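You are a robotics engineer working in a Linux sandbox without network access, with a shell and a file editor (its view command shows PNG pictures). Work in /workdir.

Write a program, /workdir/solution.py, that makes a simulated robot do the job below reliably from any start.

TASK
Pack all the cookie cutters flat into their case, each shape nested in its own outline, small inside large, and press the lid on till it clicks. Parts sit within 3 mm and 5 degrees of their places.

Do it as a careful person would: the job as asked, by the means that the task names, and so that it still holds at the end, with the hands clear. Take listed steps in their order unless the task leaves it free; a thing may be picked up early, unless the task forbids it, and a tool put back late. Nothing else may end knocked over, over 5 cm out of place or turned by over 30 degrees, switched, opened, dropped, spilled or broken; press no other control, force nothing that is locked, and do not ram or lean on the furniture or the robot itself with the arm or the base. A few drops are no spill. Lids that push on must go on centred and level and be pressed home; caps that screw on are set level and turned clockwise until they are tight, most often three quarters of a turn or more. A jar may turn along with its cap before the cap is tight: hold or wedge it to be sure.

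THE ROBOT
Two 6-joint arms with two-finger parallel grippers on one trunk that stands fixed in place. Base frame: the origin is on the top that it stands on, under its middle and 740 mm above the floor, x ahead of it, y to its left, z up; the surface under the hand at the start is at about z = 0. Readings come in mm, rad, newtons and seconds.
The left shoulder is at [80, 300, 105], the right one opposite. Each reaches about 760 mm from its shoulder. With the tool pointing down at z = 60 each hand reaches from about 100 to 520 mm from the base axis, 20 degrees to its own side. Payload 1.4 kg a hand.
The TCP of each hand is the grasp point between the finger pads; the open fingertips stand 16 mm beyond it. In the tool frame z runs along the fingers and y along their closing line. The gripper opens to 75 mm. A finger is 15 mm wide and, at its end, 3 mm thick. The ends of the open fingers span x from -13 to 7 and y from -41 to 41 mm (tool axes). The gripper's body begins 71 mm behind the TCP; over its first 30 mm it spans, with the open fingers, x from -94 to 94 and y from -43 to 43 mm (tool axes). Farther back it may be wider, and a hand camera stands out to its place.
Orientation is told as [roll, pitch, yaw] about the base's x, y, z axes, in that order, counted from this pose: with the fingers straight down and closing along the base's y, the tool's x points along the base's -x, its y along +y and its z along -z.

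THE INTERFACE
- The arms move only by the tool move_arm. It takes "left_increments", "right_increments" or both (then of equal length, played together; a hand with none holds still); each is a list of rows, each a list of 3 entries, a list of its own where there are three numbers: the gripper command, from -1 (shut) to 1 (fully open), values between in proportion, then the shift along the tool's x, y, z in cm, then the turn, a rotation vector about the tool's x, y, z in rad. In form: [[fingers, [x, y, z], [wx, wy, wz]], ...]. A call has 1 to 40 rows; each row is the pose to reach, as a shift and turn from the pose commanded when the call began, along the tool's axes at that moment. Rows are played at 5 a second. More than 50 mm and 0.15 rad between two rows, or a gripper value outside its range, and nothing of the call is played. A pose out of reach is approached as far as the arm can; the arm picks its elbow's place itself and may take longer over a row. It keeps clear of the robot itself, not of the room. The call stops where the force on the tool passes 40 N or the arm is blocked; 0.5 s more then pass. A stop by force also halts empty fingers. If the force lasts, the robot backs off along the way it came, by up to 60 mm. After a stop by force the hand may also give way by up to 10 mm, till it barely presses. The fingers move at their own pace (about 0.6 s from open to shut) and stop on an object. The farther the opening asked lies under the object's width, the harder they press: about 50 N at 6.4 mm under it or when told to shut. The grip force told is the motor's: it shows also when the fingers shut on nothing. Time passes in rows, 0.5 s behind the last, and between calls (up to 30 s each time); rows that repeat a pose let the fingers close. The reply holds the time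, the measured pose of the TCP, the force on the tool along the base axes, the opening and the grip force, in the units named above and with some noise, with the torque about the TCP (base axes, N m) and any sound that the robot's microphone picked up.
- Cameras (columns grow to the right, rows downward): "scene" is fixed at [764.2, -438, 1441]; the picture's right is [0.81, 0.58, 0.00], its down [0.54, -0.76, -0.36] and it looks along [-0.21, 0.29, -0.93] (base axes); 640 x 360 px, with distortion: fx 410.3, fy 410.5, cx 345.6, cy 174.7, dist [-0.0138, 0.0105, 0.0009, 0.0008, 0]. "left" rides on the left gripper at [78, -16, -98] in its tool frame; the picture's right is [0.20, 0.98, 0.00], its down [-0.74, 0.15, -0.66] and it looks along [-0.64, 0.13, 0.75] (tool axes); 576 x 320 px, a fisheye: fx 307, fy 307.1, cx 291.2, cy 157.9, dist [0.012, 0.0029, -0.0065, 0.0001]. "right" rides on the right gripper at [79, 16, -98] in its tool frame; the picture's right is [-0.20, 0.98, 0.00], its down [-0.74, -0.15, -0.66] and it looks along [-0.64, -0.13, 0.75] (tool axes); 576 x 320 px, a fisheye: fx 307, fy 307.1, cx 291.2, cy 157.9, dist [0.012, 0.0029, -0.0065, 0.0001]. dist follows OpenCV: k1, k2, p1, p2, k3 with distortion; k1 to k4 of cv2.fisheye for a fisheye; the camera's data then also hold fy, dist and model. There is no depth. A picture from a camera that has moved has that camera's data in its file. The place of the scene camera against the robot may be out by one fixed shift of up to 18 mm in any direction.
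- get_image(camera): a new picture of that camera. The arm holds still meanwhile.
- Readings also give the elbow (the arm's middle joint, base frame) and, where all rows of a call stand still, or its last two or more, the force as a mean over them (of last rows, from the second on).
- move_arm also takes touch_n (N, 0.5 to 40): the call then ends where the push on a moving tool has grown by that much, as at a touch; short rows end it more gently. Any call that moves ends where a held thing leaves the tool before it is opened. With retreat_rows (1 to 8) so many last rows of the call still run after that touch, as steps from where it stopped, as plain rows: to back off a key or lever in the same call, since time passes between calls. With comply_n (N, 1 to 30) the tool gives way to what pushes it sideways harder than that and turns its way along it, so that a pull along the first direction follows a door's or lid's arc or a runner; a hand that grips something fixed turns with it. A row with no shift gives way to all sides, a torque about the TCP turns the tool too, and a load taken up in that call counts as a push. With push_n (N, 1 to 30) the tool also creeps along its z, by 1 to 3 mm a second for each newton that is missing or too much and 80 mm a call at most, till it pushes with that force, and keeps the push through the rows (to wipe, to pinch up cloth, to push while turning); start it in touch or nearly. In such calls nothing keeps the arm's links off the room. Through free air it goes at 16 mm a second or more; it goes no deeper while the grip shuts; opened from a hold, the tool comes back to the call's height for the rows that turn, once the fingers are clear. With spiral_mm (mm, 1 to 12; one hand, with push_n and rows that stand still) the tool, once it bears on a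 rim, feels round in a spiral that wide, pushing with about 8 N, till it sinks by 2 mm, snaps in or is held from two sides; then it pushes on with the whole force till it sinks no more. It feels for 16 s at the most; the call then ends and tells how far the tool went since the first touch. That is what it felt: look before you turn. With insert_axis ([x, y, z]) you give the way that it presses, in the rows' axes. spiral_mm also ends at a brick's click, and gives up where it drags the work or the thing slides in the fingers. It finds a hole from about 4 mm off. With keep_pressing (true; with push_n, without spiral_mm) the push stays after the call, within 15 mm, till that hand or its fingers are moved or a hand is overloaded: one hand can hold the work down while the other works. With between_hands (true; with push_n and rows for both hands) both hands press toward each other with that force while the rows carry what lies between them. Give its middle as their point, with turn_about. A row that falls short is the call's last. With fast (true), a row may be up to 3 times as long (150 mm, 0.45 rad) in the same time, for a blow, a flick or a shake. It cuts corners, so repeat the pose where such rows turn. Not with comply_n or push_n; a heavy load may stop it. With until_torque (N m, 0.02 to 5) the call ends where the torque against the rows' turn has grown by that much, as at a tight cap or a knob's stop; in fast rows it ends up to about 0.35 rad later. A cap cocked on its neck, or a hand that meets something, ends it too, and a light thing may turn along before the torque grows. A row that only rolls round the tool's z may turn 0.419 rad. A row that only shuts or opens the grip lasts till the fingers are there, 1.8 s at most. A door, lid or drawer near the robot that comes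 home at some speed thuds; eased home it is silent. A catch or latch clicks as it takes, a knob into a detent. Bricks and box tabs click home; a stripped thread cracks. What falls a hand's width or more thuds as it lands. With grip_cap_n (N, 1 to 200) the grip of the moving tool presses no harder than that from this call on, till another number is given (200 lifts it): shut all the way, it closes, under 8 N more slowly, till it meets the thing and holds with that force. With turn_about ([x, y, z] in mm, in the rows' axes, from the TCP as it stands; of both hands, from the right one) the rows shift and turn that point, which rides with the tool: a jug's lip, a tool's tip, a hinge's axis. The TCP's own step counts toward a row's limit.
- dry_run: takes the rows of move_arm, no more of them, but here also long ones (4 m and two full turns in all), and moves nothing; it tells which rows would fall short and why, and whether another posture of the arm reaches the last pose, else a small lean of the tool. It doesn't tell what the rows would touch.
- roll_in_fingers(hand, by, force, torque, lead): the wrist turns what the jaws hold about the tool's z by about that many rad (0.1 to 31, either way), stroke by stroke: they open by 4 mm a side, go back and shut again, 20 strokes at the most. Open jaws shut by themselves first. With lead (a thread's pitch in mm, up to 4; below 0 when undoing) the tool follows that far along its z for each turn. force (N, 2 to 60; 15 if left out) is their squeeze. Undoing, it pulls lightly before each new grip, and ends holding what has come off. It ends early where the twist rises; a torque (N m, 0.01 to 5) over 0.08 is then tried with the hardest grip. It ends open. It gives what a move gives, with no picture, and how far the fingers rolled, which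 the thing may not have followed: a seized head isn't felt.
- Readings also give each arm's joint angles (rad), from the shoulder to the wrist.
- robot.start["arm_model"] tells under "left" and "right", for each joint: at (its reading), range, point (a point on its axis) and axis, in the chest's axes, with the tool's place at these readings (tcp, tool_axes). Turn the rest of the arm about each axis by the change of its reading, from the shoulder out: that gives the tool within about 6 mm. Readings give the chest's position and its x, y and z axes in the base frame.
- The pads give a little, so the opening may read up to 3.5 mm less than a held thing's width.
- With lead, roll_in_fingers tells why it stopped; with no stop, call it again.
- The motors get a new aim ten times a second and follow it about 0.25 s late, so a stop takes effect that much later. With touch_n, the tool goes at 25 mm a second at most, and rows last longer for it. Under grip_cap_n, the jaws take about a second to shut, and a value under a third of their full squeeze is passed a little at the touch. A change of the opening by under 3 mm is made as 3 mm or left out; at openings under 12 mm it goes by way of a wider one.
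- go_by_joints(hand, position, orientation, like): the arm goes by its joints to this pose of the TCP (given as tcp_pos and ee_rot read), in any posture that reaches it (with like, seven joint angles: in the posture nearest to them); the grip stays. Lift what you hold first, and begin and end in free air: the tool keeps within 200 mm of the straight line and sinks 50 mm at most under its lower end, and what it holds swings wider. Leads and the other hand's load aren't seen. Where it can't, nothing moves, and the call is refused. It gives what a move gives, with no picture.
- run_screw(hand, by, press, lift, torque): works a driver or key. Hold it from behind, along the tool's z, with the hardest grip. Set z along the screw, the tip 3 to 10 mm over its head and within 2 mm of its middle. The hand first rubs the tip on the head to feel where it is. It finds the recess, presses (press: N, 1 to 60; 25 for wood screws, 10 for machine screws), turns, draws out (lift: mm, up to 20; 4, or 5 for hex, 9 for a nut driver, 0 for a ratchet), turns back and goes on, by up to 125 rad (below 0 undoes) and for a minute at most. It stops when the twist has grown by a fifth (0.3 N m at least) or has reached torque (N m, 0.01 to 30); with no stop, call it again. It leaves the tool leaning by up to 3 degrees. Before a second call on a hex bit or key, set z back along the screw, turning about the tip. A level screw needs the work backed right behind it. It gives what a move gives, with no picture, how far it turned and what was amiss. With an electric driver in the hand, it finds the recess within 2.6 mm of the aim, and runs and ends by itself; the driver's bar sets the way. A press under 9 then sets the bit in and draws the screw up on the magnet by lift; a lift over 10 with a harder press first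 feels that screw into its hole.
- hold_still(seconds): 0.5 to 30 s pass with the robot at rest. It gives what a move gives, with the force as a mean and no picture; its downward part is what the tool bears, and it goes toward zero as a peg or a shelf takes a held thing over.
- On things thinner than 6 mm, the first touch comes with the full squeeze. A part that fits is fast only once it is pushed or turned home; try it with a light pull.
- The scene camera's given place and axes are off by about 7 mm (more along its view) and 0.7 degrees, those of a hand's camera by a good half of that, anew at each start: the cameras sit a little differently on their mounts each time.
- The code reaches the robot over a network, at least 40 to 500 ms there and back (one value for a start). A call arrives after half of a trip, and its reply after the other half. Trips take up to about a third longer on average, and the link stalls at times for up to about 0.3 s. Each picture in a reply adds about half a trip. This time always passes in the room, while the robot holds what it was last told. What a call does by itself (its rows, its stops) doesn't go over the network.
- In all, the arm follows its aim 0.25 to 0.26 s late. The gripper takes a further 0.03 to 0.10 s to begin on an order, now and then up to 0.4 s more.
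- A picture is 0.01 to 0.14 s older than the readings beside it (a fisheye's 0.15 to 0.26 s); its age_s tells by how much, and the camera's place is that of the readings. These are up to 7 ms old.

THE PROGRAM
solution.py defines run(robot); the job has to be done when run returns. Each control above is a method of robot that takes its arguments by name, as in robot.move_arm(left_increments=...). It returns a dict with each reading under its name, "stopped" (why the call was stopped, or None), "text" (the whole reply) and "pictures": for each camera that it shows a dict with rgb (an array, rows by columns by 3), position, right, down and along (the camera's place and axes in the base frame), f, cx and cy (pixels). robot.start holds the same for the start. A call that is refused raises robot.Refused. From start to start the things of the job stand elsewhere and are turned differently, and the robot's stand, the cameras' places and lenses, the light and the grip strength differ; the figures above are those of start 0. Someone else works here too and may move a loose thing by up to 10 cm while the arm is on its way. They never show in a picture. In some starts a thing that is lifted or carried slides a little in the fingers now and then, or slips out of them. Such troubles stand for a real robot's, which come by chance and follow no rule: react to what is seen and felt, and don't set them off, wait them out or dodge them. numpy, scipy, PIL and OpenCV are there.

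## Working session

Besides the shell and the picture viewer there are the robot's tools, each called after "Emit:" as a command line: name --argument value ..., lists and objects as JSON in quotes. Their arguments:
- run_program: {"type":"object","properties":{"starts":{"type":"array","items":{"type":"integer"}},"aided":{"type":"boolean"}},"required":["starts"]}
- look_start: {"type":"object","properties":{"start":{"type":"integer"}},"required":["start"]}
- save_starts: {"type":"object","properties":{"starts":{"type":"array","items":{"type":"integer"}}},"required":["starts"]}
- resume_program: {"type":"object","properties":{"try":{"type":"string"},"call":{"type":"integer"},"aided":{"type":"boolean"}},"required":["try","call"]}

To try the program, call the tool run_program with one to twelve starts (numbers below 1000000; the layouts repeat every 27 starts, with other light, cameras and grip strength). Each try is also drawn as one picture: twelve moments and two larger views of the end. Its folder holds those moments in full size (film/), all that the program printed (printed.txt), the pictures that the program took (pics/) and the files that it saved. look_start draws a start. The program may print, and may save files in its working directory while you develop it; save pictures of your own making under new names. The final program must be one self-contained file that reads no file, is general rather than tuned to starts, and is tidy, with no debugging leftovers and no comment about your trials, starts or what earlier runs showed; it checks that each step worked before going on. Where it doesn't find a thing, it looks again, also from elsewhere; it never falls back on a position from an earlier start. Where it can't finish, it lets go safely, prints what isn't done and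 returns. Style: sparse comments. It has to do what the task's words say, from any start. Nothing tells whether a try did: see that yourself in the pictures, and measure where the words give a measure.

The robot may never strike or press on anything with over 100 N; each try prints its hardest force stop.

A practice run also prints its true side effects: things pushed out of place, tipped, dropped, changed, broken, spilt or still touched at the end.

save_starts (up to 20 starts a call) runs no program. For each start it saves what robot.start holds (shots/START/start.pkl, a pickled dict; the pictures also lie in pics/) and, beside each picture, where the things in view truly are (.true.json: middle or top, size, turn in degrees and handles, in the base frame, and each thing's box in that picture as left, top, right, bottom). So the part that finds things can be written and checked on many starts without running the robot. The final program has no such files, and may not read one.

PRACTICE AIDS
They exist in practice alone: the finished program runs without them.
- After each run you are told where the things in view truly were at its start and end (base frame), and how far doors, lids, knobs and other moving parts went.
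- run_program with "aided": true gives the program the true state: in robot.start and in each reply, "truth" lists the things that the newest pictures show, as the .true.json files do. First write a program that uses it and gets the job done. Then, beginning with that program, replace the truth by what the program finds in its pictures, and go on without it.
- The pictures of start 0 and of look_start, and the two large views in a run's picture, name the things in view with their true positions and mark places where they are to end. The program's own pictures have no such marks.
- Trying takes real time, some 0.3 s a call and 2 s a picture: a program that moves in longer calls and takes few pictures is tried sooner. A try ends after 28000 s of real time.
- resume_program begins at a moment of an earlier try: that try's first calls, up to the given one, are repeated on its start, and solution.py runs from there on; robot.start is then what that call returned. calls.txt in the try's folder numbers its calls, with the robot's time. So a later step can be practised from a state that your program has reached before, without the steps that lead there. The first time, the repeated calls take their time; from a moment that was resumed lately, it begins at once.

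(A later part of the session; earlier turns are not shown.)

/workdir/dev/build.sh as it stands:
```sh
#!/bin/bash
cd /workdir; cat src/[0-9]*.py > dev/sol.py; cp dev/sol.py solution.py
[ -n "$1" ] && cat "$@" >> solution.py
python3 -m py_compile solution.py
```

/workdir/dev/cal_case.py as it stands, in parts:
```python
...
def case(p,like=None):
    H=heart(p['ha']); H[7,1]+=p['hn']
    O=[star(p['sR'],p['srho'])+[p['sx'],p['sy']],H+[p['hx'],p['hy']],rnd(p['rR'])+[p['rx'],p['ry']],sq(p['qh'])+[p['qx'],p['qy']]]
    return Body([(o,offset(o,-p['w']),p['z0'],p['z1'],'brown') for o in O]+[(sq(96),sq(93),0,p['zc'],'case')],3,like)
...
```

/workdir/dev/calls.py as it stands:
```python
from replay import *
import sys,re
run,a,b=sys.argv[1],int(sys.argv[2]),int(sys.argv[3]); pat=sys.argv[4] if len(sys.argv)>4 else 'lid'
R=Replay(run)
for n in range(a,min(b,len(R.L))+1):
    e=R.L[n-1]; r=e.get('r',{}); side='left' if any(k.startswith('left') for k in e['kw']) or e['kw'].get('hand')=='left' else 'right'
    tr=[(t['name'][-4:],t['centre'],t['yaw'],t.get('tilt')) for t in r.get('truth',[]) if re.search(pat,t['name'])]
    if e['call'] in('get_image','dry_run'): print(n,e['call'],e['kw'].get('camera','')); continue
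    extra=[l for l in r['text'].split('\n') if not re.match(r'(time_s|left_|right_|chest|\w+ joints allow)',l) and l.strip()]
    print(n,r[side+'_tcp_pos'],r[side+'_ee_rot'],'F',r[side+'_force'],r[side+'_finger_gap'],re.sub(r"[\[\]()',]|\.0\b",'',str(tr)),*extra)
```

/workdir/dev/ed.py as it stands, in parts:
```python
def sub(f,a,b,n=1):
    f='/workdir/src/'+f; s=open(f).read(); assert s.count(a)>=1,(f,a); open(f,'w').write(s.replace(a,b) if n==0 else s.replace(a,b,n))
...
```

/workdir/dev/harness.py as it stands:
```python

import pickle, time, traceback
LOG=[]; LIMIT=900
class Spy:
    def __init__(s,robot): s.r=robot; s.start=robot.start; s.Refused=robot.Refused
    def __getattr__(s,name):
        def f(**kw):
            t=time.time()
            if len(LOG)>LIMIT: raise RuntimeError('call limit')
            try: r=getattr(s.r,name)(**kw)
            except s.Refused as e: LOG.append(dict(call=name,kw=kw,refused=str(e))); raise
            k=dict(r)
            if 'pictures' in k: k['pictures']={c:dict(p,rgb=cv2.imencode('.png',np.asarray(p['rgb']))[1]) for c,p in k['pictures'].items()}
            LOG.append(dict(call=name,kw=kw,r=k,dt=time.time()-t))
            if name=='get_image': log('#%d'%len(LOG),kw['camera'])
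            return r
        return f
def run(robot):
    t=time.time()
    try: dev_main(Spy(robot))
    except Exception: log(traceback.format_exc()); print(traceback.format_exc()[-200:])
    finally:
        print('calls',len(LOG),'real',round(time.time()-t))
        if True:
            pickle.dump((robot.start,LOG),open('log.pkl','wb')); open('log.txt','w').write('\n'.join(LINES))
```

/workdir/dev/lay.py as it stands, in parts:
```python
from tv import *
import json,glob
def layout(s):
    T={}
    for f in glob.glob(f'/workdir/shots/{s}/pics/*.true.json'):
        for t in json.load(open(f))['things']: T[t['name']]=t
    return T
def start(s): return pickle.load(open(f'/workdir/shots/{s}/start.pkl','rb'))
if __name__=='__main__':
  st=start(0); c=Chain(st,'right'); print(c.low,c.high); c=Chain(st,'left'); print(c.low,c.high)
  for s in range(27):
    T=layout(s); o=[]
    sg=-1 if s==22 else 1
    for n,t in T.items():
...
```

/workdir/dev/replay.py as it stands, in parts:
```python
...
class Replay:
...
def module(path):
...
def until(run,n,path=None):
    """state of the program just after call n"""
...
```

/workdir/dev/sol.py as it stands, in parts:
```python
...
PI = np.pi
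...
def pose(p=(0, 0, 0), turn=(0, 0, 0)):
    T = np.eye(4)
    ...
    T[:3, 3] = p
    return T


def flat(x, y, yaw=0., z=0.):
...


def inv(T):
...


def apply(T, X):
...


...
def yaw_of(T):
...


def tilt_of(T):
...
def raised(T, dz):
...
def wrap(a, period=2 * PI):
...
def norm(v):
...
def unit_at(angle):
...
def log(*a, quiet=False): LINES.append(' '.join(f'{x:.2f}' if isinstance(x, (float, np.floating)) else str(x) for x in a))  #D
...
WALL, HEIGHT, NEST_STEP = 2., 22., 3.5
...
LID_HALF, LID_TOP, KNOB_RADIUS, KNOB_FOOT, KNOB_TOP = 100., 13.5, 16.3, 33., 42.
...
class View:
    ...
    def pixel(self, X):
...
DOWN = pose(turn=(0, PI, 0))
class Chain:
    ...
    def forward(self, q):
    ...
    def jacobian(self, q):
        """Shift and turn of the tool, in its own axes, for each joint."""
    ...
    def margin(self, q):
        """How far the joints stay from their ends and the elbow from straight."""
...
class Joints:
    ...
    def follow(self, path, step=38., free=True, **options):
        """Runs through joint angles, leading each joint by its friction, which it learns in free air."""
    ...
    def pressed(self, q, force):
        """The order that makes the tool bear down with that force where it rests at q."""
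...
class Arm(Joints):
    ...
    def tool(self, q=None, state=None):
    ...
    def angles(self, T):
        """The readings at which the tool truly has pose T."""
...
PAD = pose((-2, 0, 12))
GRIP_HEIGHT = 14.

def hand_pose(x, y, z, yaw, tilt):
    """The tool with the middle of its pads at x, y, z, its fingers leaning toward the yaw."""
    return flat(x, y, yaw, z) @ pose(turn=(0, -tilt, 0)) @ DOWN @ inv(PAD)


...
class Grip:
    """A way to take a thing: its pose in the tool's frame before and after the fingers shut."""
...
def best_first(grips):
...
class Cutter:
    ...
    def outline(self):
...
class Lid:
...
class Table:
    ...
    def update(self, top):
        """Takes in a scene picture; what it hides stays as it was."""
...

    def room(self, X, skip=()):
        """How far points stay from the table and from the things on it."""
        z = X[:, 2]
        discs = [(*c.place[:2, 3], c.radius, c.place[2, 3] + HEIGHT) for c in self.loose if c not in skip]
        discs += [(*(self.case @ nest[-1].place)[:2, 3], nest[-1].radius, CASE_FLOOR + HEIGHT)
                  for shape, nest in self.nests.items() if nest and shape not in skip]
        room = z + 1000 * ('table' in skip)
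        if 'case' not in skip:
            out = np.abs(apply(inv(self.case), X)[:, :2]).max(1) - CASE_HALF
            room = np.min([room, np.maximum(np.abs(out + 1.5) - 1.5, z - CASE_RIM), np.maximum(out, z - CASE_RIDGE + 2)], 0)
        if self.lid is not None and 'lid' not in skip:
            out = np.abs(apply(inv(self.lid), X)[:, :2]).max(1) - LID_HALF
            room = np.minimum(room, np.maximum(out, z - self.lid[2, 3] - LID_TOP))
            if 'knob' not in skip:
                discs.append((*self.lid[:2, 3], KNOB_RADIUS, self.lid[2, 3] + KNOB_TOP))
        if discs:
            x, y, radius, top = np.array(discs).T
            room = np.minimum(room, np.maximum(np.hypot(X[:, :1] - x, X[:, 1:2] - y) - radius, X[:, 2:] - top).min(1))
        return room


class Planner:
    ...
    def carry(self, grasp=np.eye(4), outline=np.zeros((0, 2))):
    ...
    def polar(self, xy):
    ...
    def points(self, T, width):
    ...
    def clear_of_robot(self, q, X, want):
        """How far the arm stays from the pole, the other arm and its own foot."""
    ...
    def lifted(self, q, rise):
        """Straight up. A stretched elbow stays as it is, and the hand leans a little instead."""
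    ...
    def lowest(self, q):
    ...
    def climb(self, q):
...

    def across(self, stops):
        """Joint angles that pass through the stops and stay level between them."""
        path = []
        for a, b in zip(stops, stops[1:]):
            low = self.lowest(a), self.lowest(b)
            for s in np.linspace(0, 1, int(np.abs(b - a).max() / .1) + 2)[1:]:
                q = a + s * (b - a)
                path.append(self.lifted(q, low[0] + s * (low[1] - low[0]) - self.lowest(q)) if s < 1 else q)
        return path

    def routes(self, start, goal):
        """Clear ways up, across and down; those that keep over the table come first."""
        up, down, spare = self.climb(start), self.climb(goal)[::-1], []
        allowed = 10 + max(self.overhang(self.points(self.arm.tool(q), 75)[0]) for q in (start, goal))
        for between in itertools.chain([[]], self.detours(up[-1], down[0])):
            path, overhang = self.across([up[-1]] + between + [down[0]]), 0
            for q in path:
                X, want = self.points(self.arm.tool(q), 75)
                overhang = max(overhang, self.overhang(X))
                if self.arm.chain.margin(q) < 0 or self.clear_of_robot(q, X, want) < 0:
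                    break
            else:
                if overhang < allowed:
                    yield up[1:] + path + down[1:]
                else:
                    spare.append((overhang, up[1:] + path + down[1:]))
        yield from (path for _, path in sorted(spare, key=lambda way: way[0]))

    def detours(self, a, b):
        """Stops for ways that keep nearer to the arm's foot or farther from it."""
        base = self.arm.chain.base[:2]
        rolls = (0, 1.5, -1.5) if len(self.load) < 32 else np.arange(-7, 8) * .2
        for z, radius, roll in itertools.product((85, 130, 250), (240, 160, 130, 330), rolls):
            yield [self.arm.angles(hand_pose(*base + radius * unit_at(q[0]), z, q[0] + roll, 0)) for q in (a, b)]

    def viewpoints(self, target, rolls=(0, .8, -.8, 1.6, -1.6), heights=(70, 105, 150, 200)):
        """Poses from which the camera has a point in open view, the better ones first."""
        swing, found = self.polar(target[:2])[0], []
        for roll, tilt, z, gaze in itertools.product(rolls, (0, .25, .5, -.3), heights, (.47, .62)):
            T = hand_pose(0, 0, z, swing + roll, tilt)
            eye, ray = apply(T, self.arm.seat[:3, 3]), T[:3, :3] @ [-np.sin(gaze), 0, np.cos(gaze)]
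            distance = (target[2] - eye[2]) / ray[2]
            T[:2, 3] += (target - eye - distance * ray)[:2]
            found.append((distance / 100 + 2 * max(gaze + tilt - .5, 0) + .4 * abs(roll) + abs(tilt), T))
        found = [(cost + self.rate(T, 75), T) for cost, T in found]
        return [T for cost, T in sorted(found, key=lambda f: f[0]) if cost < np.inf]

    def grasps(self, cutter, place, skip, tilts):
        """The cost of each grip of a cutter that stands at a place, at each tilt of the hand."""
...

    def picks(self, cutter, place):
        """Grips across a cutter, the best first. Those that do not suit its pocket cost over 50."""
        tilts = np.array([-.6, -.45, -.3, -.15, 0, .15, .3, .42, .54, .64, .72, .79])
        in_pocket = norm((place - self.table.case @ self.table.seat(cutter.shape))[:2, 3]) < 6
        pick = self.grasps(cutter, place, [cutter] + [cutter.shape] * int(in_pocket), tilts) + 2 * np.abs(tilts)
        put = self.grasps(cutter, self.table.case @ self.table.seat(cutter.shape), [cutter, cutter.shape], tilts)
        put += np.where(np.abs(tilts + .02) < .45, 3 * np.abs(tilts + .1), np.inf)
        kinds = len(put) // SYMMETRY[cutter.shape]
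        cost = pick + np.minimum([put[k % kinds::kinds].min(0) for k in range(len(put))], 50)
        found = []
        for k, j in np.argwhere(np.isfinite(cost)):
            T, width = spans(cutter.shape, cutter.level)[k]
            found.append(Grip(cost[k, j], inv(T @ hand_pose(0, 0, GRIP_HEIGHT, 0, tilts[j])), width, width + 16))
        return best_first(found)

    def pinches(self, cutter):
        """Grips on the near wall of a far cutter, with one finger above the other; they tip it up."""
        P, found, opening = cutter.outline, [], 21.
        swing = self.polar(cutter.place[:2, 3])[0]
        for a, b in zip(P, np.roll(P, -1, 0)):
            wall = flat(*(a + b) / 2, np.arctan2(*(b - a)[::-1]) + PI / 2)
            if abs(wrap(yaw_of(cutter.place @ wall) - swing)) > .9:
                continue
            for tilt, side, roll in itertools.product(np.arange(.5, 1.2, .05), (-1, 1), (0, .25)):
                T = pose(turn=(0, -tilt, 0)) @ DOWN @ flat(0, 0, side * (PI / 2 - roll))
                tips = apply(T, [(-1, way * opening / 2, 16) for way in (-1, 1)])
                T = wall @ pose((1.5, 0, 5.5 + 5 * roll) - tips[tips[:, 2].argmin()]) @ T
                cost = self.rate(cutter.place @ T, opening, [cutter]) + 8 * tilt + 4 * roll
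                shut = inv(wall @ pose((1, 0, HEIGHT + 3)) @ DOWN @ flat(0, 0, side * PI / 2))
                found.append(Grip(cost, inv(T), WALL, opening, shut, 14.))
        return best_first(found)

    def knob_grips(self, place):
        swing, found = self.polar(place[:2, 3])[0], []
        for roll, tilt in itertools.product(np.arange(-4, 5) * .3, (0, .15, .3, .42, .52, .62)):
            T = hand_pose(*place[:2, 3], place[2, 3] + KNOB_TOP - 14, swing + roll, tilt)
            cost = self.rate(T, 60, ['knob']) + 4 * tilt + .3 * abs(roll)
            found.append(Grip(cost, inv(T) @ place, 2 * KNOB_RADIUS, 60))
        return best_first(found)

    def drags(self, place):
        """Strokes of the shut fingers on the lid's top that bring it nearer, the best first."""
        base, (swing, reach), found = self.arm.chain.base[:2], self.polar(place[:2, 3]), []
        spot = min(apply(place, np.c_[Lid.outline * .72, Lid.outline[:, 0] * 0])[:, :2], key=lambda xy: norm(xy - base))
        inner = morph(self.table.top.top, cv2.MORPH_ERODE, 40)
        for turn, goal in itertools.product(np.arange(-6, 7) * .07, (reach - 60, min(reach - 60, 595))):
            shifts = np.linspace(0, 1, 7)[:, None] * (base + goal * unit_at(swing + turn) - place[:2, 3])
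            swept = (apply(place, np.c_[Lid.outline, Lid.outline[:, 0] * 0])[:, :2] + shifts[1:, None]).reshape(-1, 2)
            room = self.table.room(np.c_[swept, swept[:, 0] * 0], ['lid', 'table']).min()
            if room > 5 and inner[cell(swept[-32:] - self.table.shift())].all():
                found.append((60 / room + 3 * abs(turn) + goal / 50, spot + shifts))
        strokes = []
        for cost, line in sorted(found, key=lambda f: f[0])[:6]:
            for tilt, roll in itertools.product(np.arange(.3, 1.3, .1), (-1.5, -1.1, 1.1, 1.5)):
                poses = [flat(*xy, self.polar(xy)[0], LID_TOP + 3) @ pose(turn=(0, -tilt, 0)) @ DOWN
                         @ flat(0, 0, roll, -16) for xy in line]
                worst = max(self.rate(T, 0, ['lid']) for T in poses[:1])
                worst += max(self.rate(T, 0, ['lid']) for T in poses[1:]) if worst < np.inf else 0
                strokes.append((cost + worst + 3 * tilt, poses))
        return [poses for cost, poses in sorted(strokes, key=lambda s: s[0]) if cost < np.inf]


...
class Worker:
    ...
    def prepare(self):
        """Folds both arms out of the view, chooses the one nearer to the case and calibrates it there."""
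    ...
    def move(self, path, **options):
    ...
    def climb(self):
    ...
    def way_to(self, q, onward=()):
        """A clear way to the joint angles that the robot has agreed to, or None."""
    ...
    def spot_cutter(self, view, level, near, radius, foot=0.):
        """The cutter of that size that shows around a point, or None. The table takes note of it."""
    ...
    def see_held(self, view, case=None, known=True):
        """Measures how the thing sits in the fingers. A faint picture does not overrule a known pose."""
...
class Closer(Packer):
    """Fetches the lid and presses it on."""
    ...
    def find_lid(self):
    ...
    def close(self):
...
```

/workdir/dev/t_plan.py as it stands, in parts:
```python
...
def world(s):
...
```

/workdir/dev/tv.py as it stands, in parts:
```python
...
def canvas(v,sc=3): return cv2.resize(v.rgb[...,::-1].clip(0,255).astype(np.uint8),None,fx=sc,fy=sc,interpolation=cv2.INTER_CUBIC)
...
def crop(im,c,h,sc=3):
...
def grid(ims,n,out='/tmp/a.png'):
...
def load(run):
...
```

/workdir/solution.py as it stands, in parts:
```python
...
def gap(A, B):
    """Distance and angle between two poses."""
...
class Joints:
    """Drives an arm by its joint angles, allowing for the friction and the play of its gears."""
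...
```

```bash
cd /workdir/dev; grep -n 'TROUBLE\|^spot 0\|^#' ../runs/013_start3/log.txt | tail -22 | cut -c1-150 | paste -sd' ' | cut -c1-1200; cat > t26.py <<'E'
from t_plan import *
for s,name in ((3,'large round'),(6,'large round'),(22,'medium star'),(17,'small round'),(21,'small heart'),(11,'large square')):
    arm,tb,P=world(s); c=[c for c in tb.loose if str(c).startswith(name)][0]; tb.loose=[c]
    sw,r=P.polar(c.place[:2,3]); base=arm.chain.base[:2]; o=[]
    for rr in range(740,830,10):
        c.place[:2,3]=base+rr*unit_at(sw); g=P.pinches(c); o.append(f'{rr}:{len(g)}'+(f'/{g[0].cost:.1f}' if g else ''))
    print(s,name,int(r),*o)
E
python3 t26.py
```

```text
833:#440 right 840:#444 right 845:#446 right 850:#449 right 856:#450 scene 859:#452 right 860:spot 0 [ 796.8 -528.1] [('round', 0.79, 103)] 861:TROUBLE there is no clear way to the large round cutter 862:#453 scene 864:TROUBLE there is no clear way to the large round cutter 865:#454 scene 867:TROUBLE there is no clear way to the large round cutter 868:#455 scene 870:TROUBLE there is no clear way to the large round cutter 871:#456 scene 873:TROUBLE there is no clear way to the large round cutter 874:#457 scene 876:TROUBLE there is no clear way to the large round cutter 877:#458 scene 879:TROUBLE there is no clear way to the large round cutter 880:#459 scene 882:TROUBLE there is no clear way to the large round cutter
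3 large round 760 740:30/8.7 750:30/9.2 760:30/9.8 770:30/10.4 780:17/11.0 790:4/12.6 800:0 810:0 820:0
6 large round 756 740:30/8.7 750:30/9.2 760:30/9.8 770:30/10.4 780:17/11.0 790:4/12.6 800:0 810:0 820:0
22 medium star 756 740:23/9.6 750:16/10.2 760:9/10.9 770:3/11.9 780:0 790:0 800:0 810:0 820:0
17 small round 743 740:30/9.0 750:30/9.6 760:30/10.2 770:20/10.9 780:7/12.0 790:0 800:0 810:0 820:0
21 small heart 720 740:30/9.0 750:30/9.6 760:30/10.2 770:18/10.9 780:8/12.0 790:0 800:0 810:0 820:0
11 large square 715 740:11/9.2 750:9/9.7 760:7/10.4 770:5/11.0 780:1/12.5 790:0 800:0 810:0 820:0
```

```bash
cd /workdir/dev; cat > t27.py <<'E'
from replay import *
m,W,views=until('013_start3',452)
globals().update({k:v for k,v in vars(m).items() if not k.startswith('__')})
arm,plan,table=W.arm,W.plan,W.table
c=W.spot_cutter(views[-1],0,np.array([796.8,-528.1]),40)
print(c.place[:3,3],tilt_of(c.place),plan.polar(c.place[:2,3]),arm.state[:9]*1000,len(plan.picks(c,c.place)))
G=plan.pinches(c); print(len(G),[round(g.cost,1) for g in G[:5]])
for g in G[:3]:
    goal=arm.angles(c.place@inv(g.open)@g.back); print(goal*1000,arm.chain.margin(goal), arm.chain.margin(plan.lifted(goal,34)),arm.chain.margin(plan.climb(plan.lifted(goal,34))[-1]))
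print([t for t in Replay('013_start3').L[451]['r']['truth'] if 'large round' in t['name']])
E
python3 t27.py
```

```text
Trying again: there is no clear way to the large round cutter.
[ 800.8 -525.6   -1. ] 0.0 (np.float64(-0.29536048102882606), np.float64(774.1774964149246)) [ -3.1  -8.8   0.5 -11.4  -2.3 -58.3  13.9  -9.   42.5] 0
0 []
[{'name': 'large round cutter', 'centre': [788.0, -521.0, 11.0], 'size': [60.0, 60.0, 22.0], 'yaw': 0.0, 'tilt': 0, 'foot_top_z': [0.0, 22.0]}]
```

```bash
cd /workdir/dev; cat >> t27.py <<'E'
print([(str(x),x.place[:2,3]) for x in table.loose])
rate=plan.rate; out=[]
def r(T,width,skip=(),least=.04):
    q=arm.angles(T); X,want=plan.points(T,width); room=table.room(X,skip)-want
    out.append((arm.chain.margin(q),room.min(),room.argmin(),len(X),tilt_of(T@DOWN),q)); return np.inf
plan.rate=r; plan.pinches(c)
for o in sorted(out,key=lambda o:-min(o[0]-.04,o[1]/100))[:8]: print(np.round(o[:5],3).tolist(),o[5]*1000)
E
python3 t27.py | tail -9
```

```text
[('large red cutter', array([ 850.8, -816.1])), ('large red cutter', array([ 931.8, -717.1])), ('large round cutter', array([ 800.8, -525.6]))]
[0.045, -0.4, 2.0, 196.0, 1.0] [-309.5 1375.2  449.2  329.4  142.  1719.6]
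[0.051, -0.475, 2.0, 196.0, 1.05] [-226.1 1382.8  462.4  313.4  440.8 1901.5]
[0.145, -0.475, 2.0, 196.0, 1.05] [-308.  1297.5  649.3  156.9  147.6 1713.2]
[0.12, -0.475, 3.0, 196.0, 1.05] [ -243.5  1322.1   600.8   174.7   -23.3 -1527.1]
[0.123, -0.475, 3.0, 196.0, 1.05] [ -326.   1315.9   605.5   207.6  -320.  -1705.2]
[0.067, -0.542, 10.0, 196.0, 1.05] [-302.9 1353.8  494.4  255.7  152.  1465.8]
[0.139, -0.544, 6.0, 196.0, 1.1] [-222.1 1318.1  637.9  150.   457.1 1880.7]
[0.205, -0.544, 6.0, 196.0, 1.1] [-306.6 1260.1  769.4   23.9  152.9 1706.4]
```

```bash
cd /workdir/dev; cat ed.py; cat > e1.py <<'E'
from ed import *
P='../src/62_plan.py'
sub(P,'''def hand_pose(x, y, z, yaw, tilt):
    """The tool with the middle of its pads at x, y, z, its fingers leaning toward the yaw."""
    return flat(x, y, yaw, z) @ pose(turn=(0, -tilt, 0)) @ DOWN @ inv(PAD)''','''def hand_pose(x, y, z, yaw, tilt, roll=0.):
    """The tool with the middle of its pads at x, y, z, its fingers leaning toward the yaw."""
    return flat(x, y, yaw, z) @ pose(turn=(0, -tilt, 0)) @ flat(0, 0, roll) @ DOWN @ inv(PAD)''')
between(P,'    def across(self, stops):','    def viewpoints(','''    def across(self, stops):
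        """Joint angles that pass through the stops and stay level between them."""
        for a, b in zip(stops, stops[1:]):
            low = self.lowest(a), self.lowest(b)
            for s in np.linspace(0, 1, int(np.abs(b - a).max() / .1) + 2)[1:]:
                q = a + s * (b - a)
                yield self.lifted(q, low[0] + s * (low[1] - low[0]) - self.lowest(q)) if s < 1 else q

    def routes(self, start, goal):
        """Clear ways up, across and down; those that keep over the table come first."""
        up, down, spare = self.climb(start), self.climb(goal)[::-1], []
        allowed = 10 + max(self.overhang(self.points(self.arm.tool(q), 75)[0]) for q in (start, goal))
        for between in itertools.chain([[]], self.detours(up[-1], down[0])):
            path, overhang = [], 0
            for q in self.across([up[-1]] + between + [down[0]]):
                X, want = self.points(self.arm.tool(q), 75)
                path.append(q)
                overhang = max(overhang, self.overhang(X))
                if self.arm.chain.margin(q) < 0 or self.clear_of_robot(q, X, want) < 0:
                    break
            else:
                if overhang < allowed:
                    yield up[1:] + path + down[1:]
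                else:
                    spare.append((overhang, up[1:] + path + down[1:]))
        yield from (path for _, path in sorted(spare, key=lambda way: way[0]))

    def detours(self, a, b):
        """Stops for ways that keep nearer to the arm's foot or farther from it. A lid goes edge first, and tilted."""
        base, rolls, tilts = self.arm.chain.base[:2], (0, 1.5, -1.5), (0,)
        if len(self.load) == len(Lid.outline):
            x, y = (self.load[1] - self.load[0])[:2]
            rolls, tilts = wrap(np.arctan2(y, x), PI / 2) + np.array([0, 1, -1]) * PI / 2, (0, .3, .55)
        for tilt, z, radius, roll in itertools.product(tilts, (85, 130, 180, 250), (240, 160, 145, 130, 330), rolls):
            stops = [self.arm.angles(hand_pose(*base + radius * unit_at(q[0]), z, q[0], tilt, roll)) for q in (a, b)]
            if self.arm.chain.margin(stops[0]) > 0 and self.lowest(stops[0]) > self.TRAVEL_HEIGHT - 8:
                yield stops

''')
between(P,'    def picks(self, cutter, place):','        kinds =','''    def picks(self, cutter, place):
        """Grips across a cutter, the best first. Those that do not suit its pocket cost over 50."""
        tilts = np.array([-.6, -.45, -.3, -.15, 0, .15, .3, .42, .54, .64, .72, .79])
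        seat = self.table.case @ self.table.seat(cutter.shape)
        pick = self.grasps(cutter, place, self.table.under(cutter, place), tilts) + 2 * np.abs(tilts)
        put = self.grasps(cutter, seat, self.table.under(cutter, seat), tilts)
        put += np.where(np.abs(tilts + .02) < .45, 3 * np.abs(tilts + .1), np.inf)
''')
between(P,'    def pinches(self, cutter):','    def knob_grips','''    def pinches(self, cutter):
        """Grips on one wall: from above, or for a far cutter with one finger over the other, which tips it up."""
        P, found, opening = cutter.outline, [], 21.
        place = raised(cutter.place, max(-cutter.place[2, 3], 0))
        swing, skip = self.polar(place[:2, 3])[0], self.table.under(cutter, place)
        for a, b in zip(P, np.roll(P, -1, 0)):
            wall = flat(*(a + b) / 2, np.arctan2(*(b - a)[::-1]) + PI / 2)
            for side in (-1, 1):
                T = wall @ hand_pose(1, 0, GRIP_HEIGHT + 2, side * PI / 2, 0)
                found.append(Grip(self.rate(place @ T, 14, skip) - (place @ T)[2, 3] / 10, inv(T), WALL, 14))
            if abs(wrap(yaw_of(place @ wall) - swing)) > .9:
                continue
            for tilt, side, roll in itertools.product(np.arange(.5, 1.2, .05), (-1, 1), (0, .25)):
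                T = pose(turn=(0, -tilt, 0)) @ DOWN @ flat(0, 0, side * (PI / 2 - roll))
                tips = apply(T, [(-1, way * opening / 2, 16) for way in (-1, 1)])
                T = wall @ pose((1.5, 0, 5.5 + 5 * roll) - tips[tips[:, 2].argmin()]) @ T
                cost = self.rate(place @ T, opening, skip) + 8 * tilt + 4 * roll
                shut = inv(wall @ pose((1, 0, HEIGHT + 3)) @ DOWN @ flat(0, 0, side * PI / 2))
                found.append(Grip(cost, inv(T), WALL, opening, shut, 14.))
        return best_first(found)

''')
between(P,'    def knob_grips','    def drags','''    def knob_grips(self, place):
        swing, found = self.polar(place[:2, 3])[0] - yaw_of(place), []
        for roll, tilt in itertools.product(np.arange(-5, 6) * .3, (0, .15, .3, .42, .52, .62)):
            T = hand_pose(0, 0, KNOB_TOP - 14, swing + roll, tilt)
            found.append(Grip(self.rate(place @ T, 60, ['knob']) + 4 * tilt + .3 * abs(roll), inv(T), 2 * KNOB_RADIUS, 60))
        return best_first(found)

''')
sub(P,'''    def room(self, X, skip=()):''','''    def under(self, cutter, place):
        """The cutter and what it surrounds at that place."""
        inside = [c for c in self.loose if c.level > cutter.level and norm((c.place - place)[:2, 3]) < 8]
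        in_pocket = norm((place - self.case @ self.seat(cutter.shape))[:2, 3]) < 8
        return [cutter] + inside + [cutter.shape] * int(in_pocket)

    def room(self, X, skip=()):''')
E
python3 e1.py; cat > m3.py <<'E'
LIMIT=200
def dev_main(robot):
    P=Closer(robot); P.prepare(); arm,plan=P.arm,P.plan; P.table.loose=[]
    if plan.polar(P.table.lid[:2,3])[1]<600: return P.close()
    def truth(): return np.array([t['centre'][:2]+[t['yaw']] for t in arm.reply['truth'] if 'lid' in t['name']][0])
    lid=P.find_lid(); base=arm.chain.base[:2]
    for tilt,roll,F,k in ((1.15,1.5,8,.5),(1.15,.9,8,.5),(1.05,1.5,12,.3),(1.05,.6,8,.5),(.9,0,8,.5),(.9,0,5,.5),(.8,0,8,0),(.8,1.5,8,.5)):
        spot=min(apply(lid.place,np.c_[Lid.outline*.82,Lid.outline[:,0]*0])[:,:2],key=lambda xy:norm(xy-base)); sw,r=plan.polar(spot)
        def at(rr): return flat(*base+rr*unit_at(sw),sw,LID_TOP+1+2*tilt)@pose(turn=(0,-tilt,0))@DOWN@flat(0,0,roll,-16)
        A,B=at(r),at(r-18)
        if plan.rate(A,0,['lid'],.01)==np.inf: log('skip',tilt,roll); continue
        a,b=arm.angles(A),arm.angles(B); arm.opening=0
        P.move(P.way_to(plan.lifted(a,30))+[plan.lifted(a,15),a],step=30)
        arm.follow([arm.pressed(a,F)],step=14,free=False); t0=truth(); p0=arm.tool()[:3,3]; f0=arm.reply[arm.side+'_force']
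        pull=lambda q:q-k*F*arm.chain.jacobian(q)[:3].T@(arm.chain.forward(q)[:3,:3].T@np.r_[unit_at(sw),0])/arm.STIFFNESS
        arm.follow([pull(arm.pressed(b,F))],step=10,free=False); t1=truth(); p1=arm.tool()[:3,3]; f1=arm.reply[arm.side+'_force']
        log('DRAG',tilt,roll,F,k,'in: hand',p1-p0,'lid',t1-t0,f0,f1)
        arm.follow([arm.q,plan.lifted(arm.q,45)],step=18,free=False)
        lid.place=pose(np.r_[(truth()-t0)[:2],0])@lid.place; P.table.lid=lid.place
E
cd ..; dev/build.sh dev/harness.py dev/m3.py; cd dev; cat > t24.py <<'E'
from replay import *
import time
m,W,views=until('015_start24',30,'/workdir/runs/015_start24/solution.py')
import sol
for k in ('across','routes','detours'): setattr(m.Planner,k,getattr(sol.Planner,k))
globals().update({k:v for k,v in vars(sol).items() if not k.startswith('__')})
arm,plan,table=W.arm,W.plan,W.table
W.see_held(views[-1],known=False); plan.carry(W.grasp,W.held.outline)
for k in range(4):
    goal=arm.angles(raised(table.case@flat(0,0,k*PI/2),55)@inv(W.grasp))
    if arm.chain.margin(goal)<0: continue
    t=time.time(); R=list(itertools.islice(plan.routes(arm.q,goal),3))
    print(k,goal,round(time.time()-t,1),[(len(p),round(min(plan.clear_of_robot(q,*plan.points(arm.tool(q),75)) for q in p)),round(max(tilt_of(arm.tool(q)@DOWN) for q in p),2)) for p in R])
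E
python3 t24.py
```

```text
def sub(f,a,b,n=1):
    f='/workdir/src/'+f; s=open(f).read(); assert s.count(a)>=1,(f,a); open(f,'w').write(s.replace(a,b) if n==0 else s.replace(a,b,n))
def between(f,a,b,new):
    """replaces from the start of a up to the start of b"""
    f='/workdir/src/'+f; s=open(f).read(); i=s.index(a); j=s.index(b,i) if b else len(s); open(f,'w').write(s[:i]+new+s[j:])
1 [-0.2 -0.2  2.1  1.2  0.   1.1] 0.7 [(41, 7, np.float64(0.3)), (41, 7, np.float64(0.3)), (45, 13, np.float64(0.55))]
2 [ 0.1 -0.1  2.   1.2  0.  -0.3] 0.6 [(36, 7, np.float64(0.3)), (36, 7, np.float64(0.3)), (39, 6, np.float64(0.3))]
3 [ 0.2 -0.3  2.2  1.3  0.  -1.7] 0.9 [(41, 6, np.float64(0.3)), (43, 2, np.float64(0.55)), (41, 3, np.float64(0.55))]
```

Emit:
run_program --starts '[3,6,24]' --aided true

```text
start 3: the program ran to its end; ended at 122 s after 55 calls; force stops 0; side effects: none; picture: runs/016_start3/film.png
truly, at the start (base frame, mm): large star cutter middle [362.0, 130.0, 11.0], turned 155.0 degrees; medium star cutter middle [127.0, -39.0, 11.0], turned -95.0 degrees; small star cutter middle [327.0, -364.0, 11.0], turned 94.0 degrees; large heart cutter middle [425.0, -616.0, 11.0], turned -151.0 degrees; medium heart cutter middle [245.0, -151.0, 11.0], turned -132.0 degrees; small heart cutter middle [498.0, -462.0, 11.0], turned -113.0 degrees; large round cutter middle [788.0, -521.0, 11.0], turned 0.0 degrees; medium round cutter middle [206.0, -248.0, 11.0], turned -38.0 degrees; small round cutter middle [753.0, -373.0, 11.0], turned -32.0 degrees; tiny round cutter middle [228.0, -63.0, 11.0], turned -61.0 degrees; large square cutter middle [278.0, -294.0, 11.0], turned 119.0 degrees; medium square cutter middle [425.0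, 10.0, 11.0], turned -146.0 degrees; small square cutter middle [485.0, -52.0, 11.0], turned -9.0 degrees; cutter case lid middle [807.0, -121.0, 21.0], turned 89.0 degrees; cookie cutter case middle [438.0, -198.0, 18.0], turned -45.0 degrees
truly, at the end (base frame, mm): large star cutter middle [362.0, 130.0, 11.0], turned 155.0 degrees; medium star cutter middle [127.0, -39.0, 11.0], turned -95.0 degrees; large heart cutter middle [425.0, -616.0, 11.0], turned -151.0 degrees; medium heart cutter middle [245.0, -151.0, 11.0], turned -132.0 degrees; small heart cutter middle [498.0, -462.0, 11.0], turned -113.0 degrees; large round cutter middle [788.0, -521.0, 11.0], turned 0.0 degrees; medium round cutter middle [206.0, -248.0, 11.0], turned -38.0 degrees; small round cutter middle [753.0, -373.0, 11.0], turned -32.0 degrees; tiny round cutter middle [228.0, -63.0, 11.0], turned -61.0 degrees; large square cutter middle [278.0, -294.0, 11.0], turned 119.0 degrees; medium square cutter middle [425.0, 10.0, 11.0], turned -146.0 degrees; small square cutter middle [485.0, -52.0, 11.0], turned -9.0 degrees; cutter case lid middle [802.0, -123.0, 21.0], turned 88.0 degrees; cookie cutter case middle [436.0, -200.0, 18.0], turned -45.0 degrees
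calls 55 real 107

start 6: the program ran to its end; ended at 26 s after 17 calls; force stops 0; side effects: none; picture: runs/016_start6/film.png
truly, at the start (base frame, mm): large star cutter middle [73.0, -132.0, 11.0], turned 39.0 degrees; medium star cutter middle [333.0, -105.0, 11.0], turned -92.0 degrees; small star cutter middle [485.0, 115.0, 11.0], turned -56.0 degrees; large heart cutter middle [614.0, -233.0, 11.0], turned -57.0 degrees; medium heart cutter middle [257.0, 14.0, 11.0], turned 72.0 degrees; small heart cutter middle [517.0, -244.0, 11.0], turned 140.0 degrees; large round cutter middle [803.0, -160.0, 11.0], turned 114.0 degrees; medium round cutter middle [422.0, -275.0, 11.0], turned 130.0 degrees; small round cutter middle [741.0, -325.0, 11.0], turned 137.0 degrees; tiny round cutter middle [257.0, -59.0, 11.0], turned -163.0 degrees; large square cutter middle [489.0, 215.0, 11.0], turned 108.0 degrees; medium square cutter middle [334.0, -383.0, 11.0], turned -94.0 degrees; small square cutter middle [255.0, 188.0, 11.0], turned 112.0 degrees; cutter case lid middle [793.0, 60.0, 21.0], turned 30.0 degrees; cookie cutter case middle [500.0, -80.0, 18.0], turned 0.0 degrees
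truly, at the end (base frame, mm): large star cutter middle [73.0, -132.0, 11.0], turned 39.0 degrees; medium star cutter middle [333.0, -105.0, 11.0], turned -92.0 degrees; small star cutter middle [485.0, 115.0, 11.0], turned -56.0 degrees; large heart cutter middle [614.0, -233.0, 11.0], turned -57.0 degrees; medium heart cutter middle [257.0, 14.0, 11.0], turned 72.0 degrees; small heart cutter middle [517.0, -244.0, 11.0], turned 140.0 degrees; large round cutter middle [803.0, -160.0, 11.0], turned 114.0 degrees; medium round cutter middle [422.0, -275.0, 11.0], turned 130.0 degrees; small round cutter middle [741.0, -325.0, 11.0], turned 137.0 degrees; tiny round cutter middle [257.0, -59.0, 11.0], turned -163.0 degrees; large square cutter middle [489.0, 215.0, 11.0], turned 108.0 degrees; small square cutter middle [255.0, 188.0, 11.0], turned 112.0 degrees; cutter case lid middle [793.0, 60.0, 21.0], turned 30.0 degrees; cookie cutter case middle [500.0, -80.0, 18.0], turned 0.0 degrees
calls 17 real 24

start 24: the program ran to its end; ended at 107 s after 66 calls; force stops 0; side effects: none; picture: runs/016_start24/film.png
truly, at the start (base frame, mm): large star cutter middle [621.0, -307.0, 11.0], turned -180.0 degrees; medium star cutter middle [135.0, -499.0, 11.0], turned 20.0 degrees; small star cutter middle [235.0, -124.0, 11.0], turned 144.0 degrees; large heart cutter middle [426.0, -193.0, 11.0], turned -104.0 degrees; medium heart cutter middle [525.0, -469.0, 11.0], turned 101.0 degrees; small heart cutter middle [344.0, 29.0, 11.0], turned -8.0 degrees; large round cutter middle [152.0, -48.0, 11.0], turned -153.0 degrees; medium round cutter middle [449.0, -357.0, 11.0], turned -75.0 degrees; small round cutter middle [33.0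, -461.0, 11.0], turned -99.0 degrees; tiny round cutter middle [443.0, -564.0, 11.0], turned -22.0 degrees; large square cutter middle [332.0, -78.0, 11.0], turned -125.0 degrees; medium square cutter middle [419.0, -650.0, 11.0], turned 94.0 degrees; small square cutter middle [428.0, -482.0, 11.0], turned -41.0 degrees; cutter case lid middle [-115.0, -159.0, 21.0], turned 165.0 degrees; cookie cutter case middle [269.0, -297.0, 18.0], turned 135.0 degrees
truly, at the end (base frame, mm): large star cutter middle [621.0, -307.0, 11.0], turned -180.0 degrees; medium star cutter middle [135.0, -499.0, 11.0], turned 20.0 degrees; small star cutter middle [235.0, -124.0, 11.0], turned 144.0 degrees; large heart cutter middle [426.0, -193.0, 11.0], turned -104.0 degrees; medium heart cutter middle [525.0, -469.0, 11.0], turned 101.0 degrees; small heart cutter middle [344.0, 29.0, 11.0], turned -8.0 degrees; large round cutter middle [152.0, -48.0, 11.0], turned -153.0 degrees; medium round cutter middle [449.0, -357.0, 11.0], turned -75.0 degrees; tiny round cutter middle [443.0, -564.0, 11.0], turned -22.0 degrees; large square cutter middle [332.0, -78.0, 11.0], turned -125.0 degrees; medium square cutter middle [419.0, -650.0, 11.0], turned 94.0 degrees; small square cutter middle [428.0, -482.0, 11.0], turned -41.0 degrees; cutter case lid middle [269.0, -297.0, 48.0], turned 45.0 degrees; cookie cutter case middle [269.0, -297.0, 18.0], turned 135.0 degrees
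calls 66 real 121
```

```bash
cd /workdir; cat > dev/lg.sh <<'E'
#!/bin/bash
for r in "$@"; do echo == $r; grep -v '^nudge\|^follow\|^#\|^case\|^held\|^steady\|^again\|^survey\|^at grasp\|^tips\|^  nest\|^line up\|^passed\|^spot\|^  inner' /workdir/runs/$r/log.txt | sed 's/  */ /g; s/^STOP.*stops so far/STOP/' | cut -c1-${W:-150}; done
E
chmod +x dev/lg.sh; dev/lg.sh 016_start3 016_start6; dev/lg.sh 016_start24 | tail -8; cd dev;  python3 calls.py 016_start24 58 63 | cut -c1-200
```

```text
== 016_start3
lid 0.95 207 [ -1.1 0.5 -4.6 14.3 16.2 -31.9]
STOP: 1 stopped in row 10 (right hand): the arm was blocked (hand on something outside); the commanded pose is now the measured one
STOP: 2 stopped in row 16 (right hand): the arm was blocked (hand on something outside); the commanded pose is now the measured one
DRAG 1.15 1.50 8 0.50 in: hand [-13.2 -2.4 -0.6] lid [0. 0. 0.] [0.0, 0.2, 0.5] [-0.1, 0.0, 1.2]
STOP: 3 stopped in row 10 (right hand): the arm was blocked (hand on something outside); the commanded pose is now the measured one
STOP: 4 stopped in row 17 (right hand): the arm was blocked (hand on something outside); the commanded pose is now the measured one
DRAG 1.15 0.90 8 0.50 in: hand [-12.6 -1.1 -0.9] lid [0. 0. 0.] [-0.3, 0.9, 0.7] [0.0, 0.3, 0.6]
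STOP: 5 stopped in row 13 (right hand): the arm was blocked (hand on something outside); the commanded pose is now the measured one
STOP: 6 stopped in row 21 (right hand): the arm was blocked (hand on something outside); the commanded pose is now the measured one
DRAG 1.05 1.50 12 0.30 in: hand [-13.4 -1.4 -0.2] lid [0. 0. 0.] [-0.7, -0.7, 1.5] [-3.1, -0.6, 1.3]
STOP: 7 stopped in row 9 (right hand): the arm was blocked (hand on something outside); the commanded pose is now the measured one
STOP: 8 stopped in row 14 (right hand): the arm was blocked (hand on something outside); the commanded pose is now the measured one
DRAG 1.05 0.60 8 0.50 in: hand [-25.9 -6. -10.8] lid [1. 0. 0.] [-0.2, -1.4, 1.5] [-1.0, 0.2, 1.2]
skip 0.90 0
skip 0.90 0
skip 0.80 0
STOP: 9 stopped in row 10 (right hand): the arm was blocked (hand on something outside); the commanded pose is now the measured one
DRAG 0.80 1.50 8 0.50 in: hand [-21.5 -4.6 -3.8] lid [-6. -2. -1.] [-1.2, -0.4, 1.4] [6.4, 1.5, 6.7]
== 016_start6
lid 0.96 182 [ 6.1 -10.9 -1.3 2.9 6.1 -5.6]
skip 1.15 1.50
skip 1.15 0.90
skip 1.05 1.50
skip 1.05 0.60
skip 0.90 0
skip 0.90 0
skip 0.80 0
skip 0.80 1.50
wiggle [-0.5 0.8 -9.3 4.4 1.2 -5. ]
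wiggle [-0.4 0.8 -9.5 4.6 3.5 5.6]
wiggle [-0.2 0.9 -9.6 5.3 2.3 5.3]
press 12 [ -0.7 1.6 -10.3 7.5 5.6 5.8]
press 18 [ -1.1 1.7 -10.7 8.2 6.9 4.2]
press 24 [ -0.8 1.9 -11.8 8.7 6.2 4. ]
press 30 [ -1.1 1.7 -12.5 7.2 7.9 4.1]
press 36 [ -2.7 -0.2 -15.2 -2.4 16.3 4.1]
58 [266.5, -297.6, 63.8] [-0.002, 0.033, 0.347] F [1.6, -0.4, 17.4] 31.2  lid 268 -297 49 45 0
59 [266.8, -297.7, 62.5] [-0.003, 0.031, 0.346] F [-1.6, -0.3, 21.0] 31.2  lid 269 -297 48 45 0 heard: snap
60 [266.7, -297.5, 61.9] [-0.002, 0.033, 0.347] F [-0.6, -1.2, 25.6] 31.2  lid 269 -297 48 45 0
61 [264.6, -297.7, 59.4] [0.002, 0.046, 0.347] F [2.0, -0.1, 30.1] 31.2  lid 269 -297 48 45 0
62 [266.6, -298.6, 63.1] [-0.005, 0.032, 0.345] F [-0.3, 1.1, 4.0] 31.2  lid 269 -297 48 45 0
63 get_image right
```

```bash
cd /workdir/dev; cat > t25.py <<'E'
from replay import *
import sys,re
for run in sys.argv[1:]:
    m=module(f'/workdir/runs/{run}/solution.py'); R=Replay(run)
    play=m.Joints.play
    def p(self,path,**o):
        k0=R.k; a0=self.aim; r=play(self,path,**o)
        k=len(path)
        if self.reply['stopped']: k=int(re.search(r'row (\d+)',self.reply['stopped']).group(1))+24*(R.k-k0-1)
        A,B=self.chain.forward(path[k-1]),self.chain.forward(self.motor)
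        if m.gap(A,B)[0]>45 or not r: print(run,R.k,k,len(path),'dev',round(m.gap(A,B)[0]),m.gap(A,B)[1].round(2),'prev',round(m.gap(self.chain.forward(path[k-2]),B)[0]),((path[k-1]-self.motor)*1000).round(),B[2,3].round(),self.reply['right_force'],bool(self.reply['stopped']))
        return r
    m.Joints.play=p
    try: m.dev_main(R)
    except BaseException as e: pass
E
python3 t25.py 016_start3 015_start14 015_start41 | sed 's/  */ /g' | cut -c1-150
```

```text
016_start3 25 10 10 dev 106 0.27 prev 106 [ -7. 82. 38. 150. 28. -39.] 22.0 [0.0, 0.2, 0.5] True
016_start3 26 16 16 dev 128 0.38 prev 128 [ -7. 64. 56. 261. 14. -51.] 21.0 [-0.1, 0.0, 1.2] True
016_start3 32 10 10 dev 108 0.28 prev 108 [ 3. 84. 45. 146. 27. -30.] 25.0 [-0.3, 0.9, 0.7] True
016_start3 33 17 17 dev 133 0.39 prev 133 [ 0. 69. 58. 268. 16. -40.] 24.0 [0.0, 0.3, 0.6] True
016_start3 39 13 13 dev 150 0.4 prev 150 [ -1. 111. 52. 237. 39. -52.] 22.0 [-0.7, -0.7, 1.5] True
016_start3 40 21 21 dev 172 0.5 prev 172 [ -7. 100. 76. 325. 32. -66.] 22.0 [-3.1, -0.6, 1.3] True
016_start3 46 9 9 dev 106 0.28 prev 106 [ 1. 80. 47. 147. 23. -27.] 26.0 [-0.2, -1.4, 1.5] True
016_start3 47 14 14 dev 92 0.27 prev 92 [ -1. 49. 47. 174. -10. -57.] 15.0 [-1.0, 0.2, 1.2] True
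016_start3 53 10 10 dev 99 0.26 prev 99 [ -7. 81. 41. 131. 33. -32.] 26.0 [-1.2, -0.4, 1.4] True
016_start3 54 13 13 dev 91 0.28 prev 91 [ -6. 42. 52. 181. 22. -39.] 22.0 [6.4, 1.5, 6.7] False
015_start14 24 8 8 dev 71 0.19 prev 71 [ 4. 87. 43. 65. -1. 1.] 24.0 [-1.5, 0.0, 10.9] False
015_start14 25 12 12 dev 93 0.34 prev 93 [ 1. 59. 69. 210. -0. 2.] 23.0 [8.8, 0.6, 10.3] False
015_start14 30 8 8 dev 74 0.2 prev 74 [ 0. 92. 41. 70. -1. 1.] 24.0 [-2.7, 0.1, 10.9] False
015_start14 31 16 16 dev 92 0.33 prev 92 [ -0. 62. 68. 202. -4. 10.] 23.0 [7.5, 0.5, 9.8] False
015_start14 36 9 9 dev 94 0.25 prev 94 [ 5. 99. 68. 79. -56. 26.] 21.0 [-1.9, -0.7, 13.4] False
015_start14 37 19 19 dev 123 0.44 prev 123 [ 7. 83. 82. 260. -75. 63.] 25.0 [0.7, 0.7, 2.9] True
015_start41 24 7 7 dev 75 0.19 prev 75 [ 5. 104. 34. 56. 8. 1.] 23.0 [-4.4, -1.0, 13.2] False
015_start41 25 13 13 dev 98 0.35 prev 98 [ 5. 62. 76. 211. -1. 7.] 23.0 [7.8, 0.6, 10.7] False
015_start41 30 9 9 dev 81 0.22 prev 81 [ 1. 116. 14. 93. -2. 1.] 23.0 [-0.9, 0.0, 13.9] False
015_start41 32 30 30 dev 97 0.35 prev 97 [ 0. 70. 67. 213. -3. 11.] 23.0 [7.7, 1.1, 11.9] False
015_start41 34 29 29 dev 46 0.06 prev 46 [ 0. 73. 20. -38. -9. -6.] 25.0 [-9.7, -0.4, 8.8] False
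015_start41 39 9 9 dev 99 0.26 prev 99 [ -1. 127. 34. 93. -62. 26.] 21.0 [-0.6, 0.7, 16.3] False
015_start41 40 21 21 dev 128 0.45 prev 128 [ 6. 91. 79. 273. -72. 59.] 25.0 [1.3, 0.4, 3.5] True
```

View /workdir/runs/016_start3/film.png

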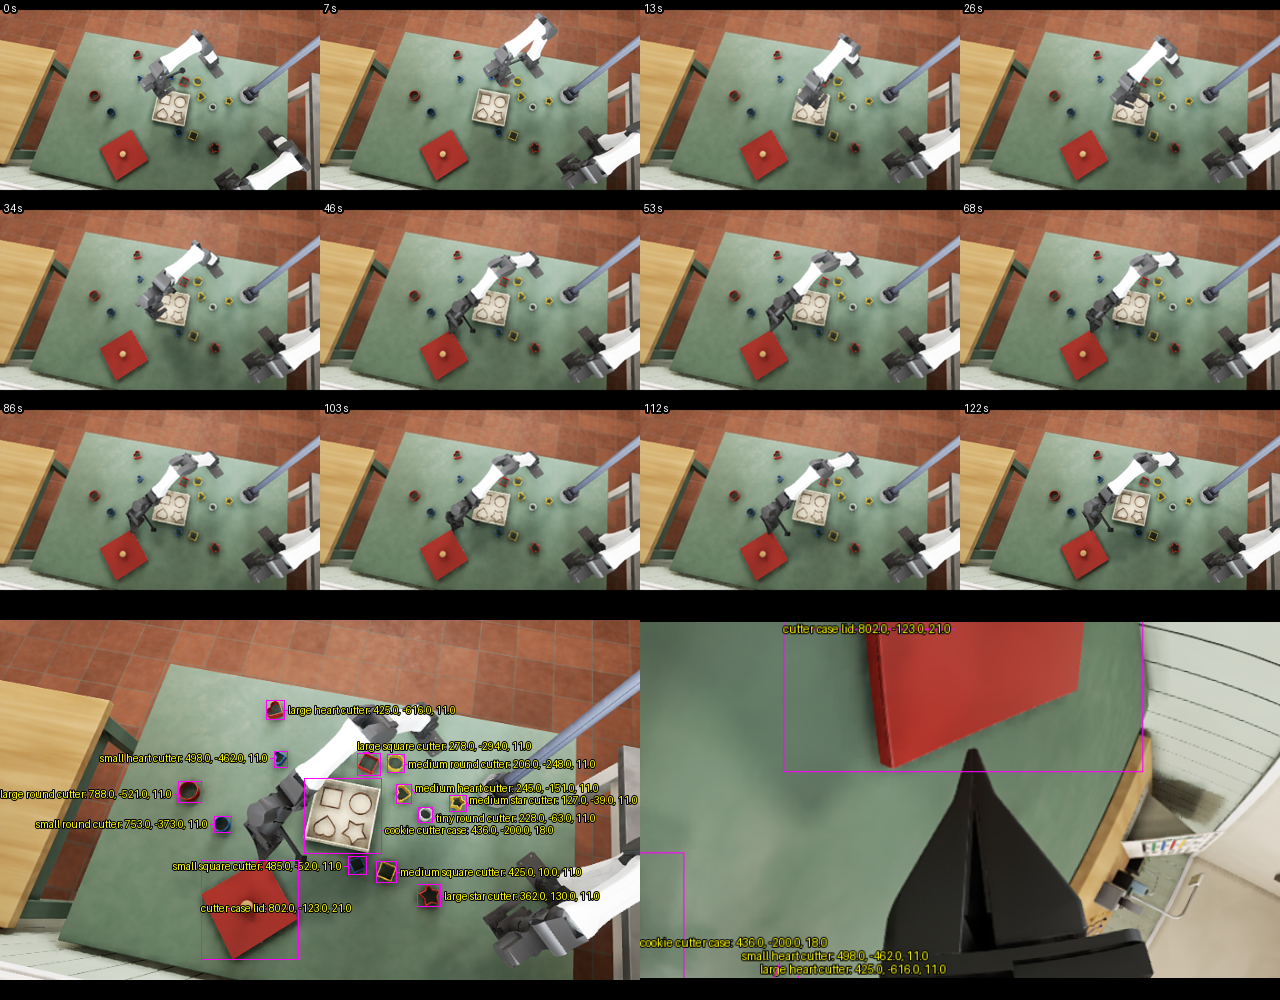

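```bash
cd /workdir/dev; cat > t28.py <<'E'
from replay import *
from tv import grid,crop,canvas
import sol
ims=[]
for run,n in (('016_start3',21),('016_start24',25),('016_start24',27),('016_start24',66),('015_start1',81),('015_start28',84)):
    m,W,views=until(run,n)
    v=views[-1]; tr=[t for t in Replay(run).L[v.n-1]['r']['truth'] if 'lid' in t['name']][0]
    if n==21: print(tr)
    place=W.table.lid if W.table.lid is not None and n<60 else sol.flat(*tr['centre'][:2],0,tr['centre'][2]-21)
    uv=v.pixel(sol.apply(sol.inv(v.cam)@place,(0,0,30))); print(v.n,uv,sol.apply(sol.inv(place),v.cam[:3,3]))
    ims.append(crop(canvas(v,3),uv,170,3))
grid(ims,3)
E
python3 t28.py
```

```text
{'name': 'cutter case lid', 'centre': [807.0, -121.0, 21.0], 'size': [200.0, 200.0, 42.0], 'yaw': 89.0, 'tilt': 0, 'foot_top_z': [0.0, 42.0], 'handles': [[807.0, -121.0, 35.0]]}
21 [336.8 128.9] [-382.2 -103.7  211.9]
25 [297.9 100. ] [-45.5 -69.6 173.9]
27 [295.9 136.2] [-47.  -69.9 140.6]
66 [295.5  78.4] [-77.5 -15.3 187.3]
81 [269.4 102.3] [-12.   88.2 179.7]
84 [282.9  87.7] [ 15.  124.3 152.8]
```

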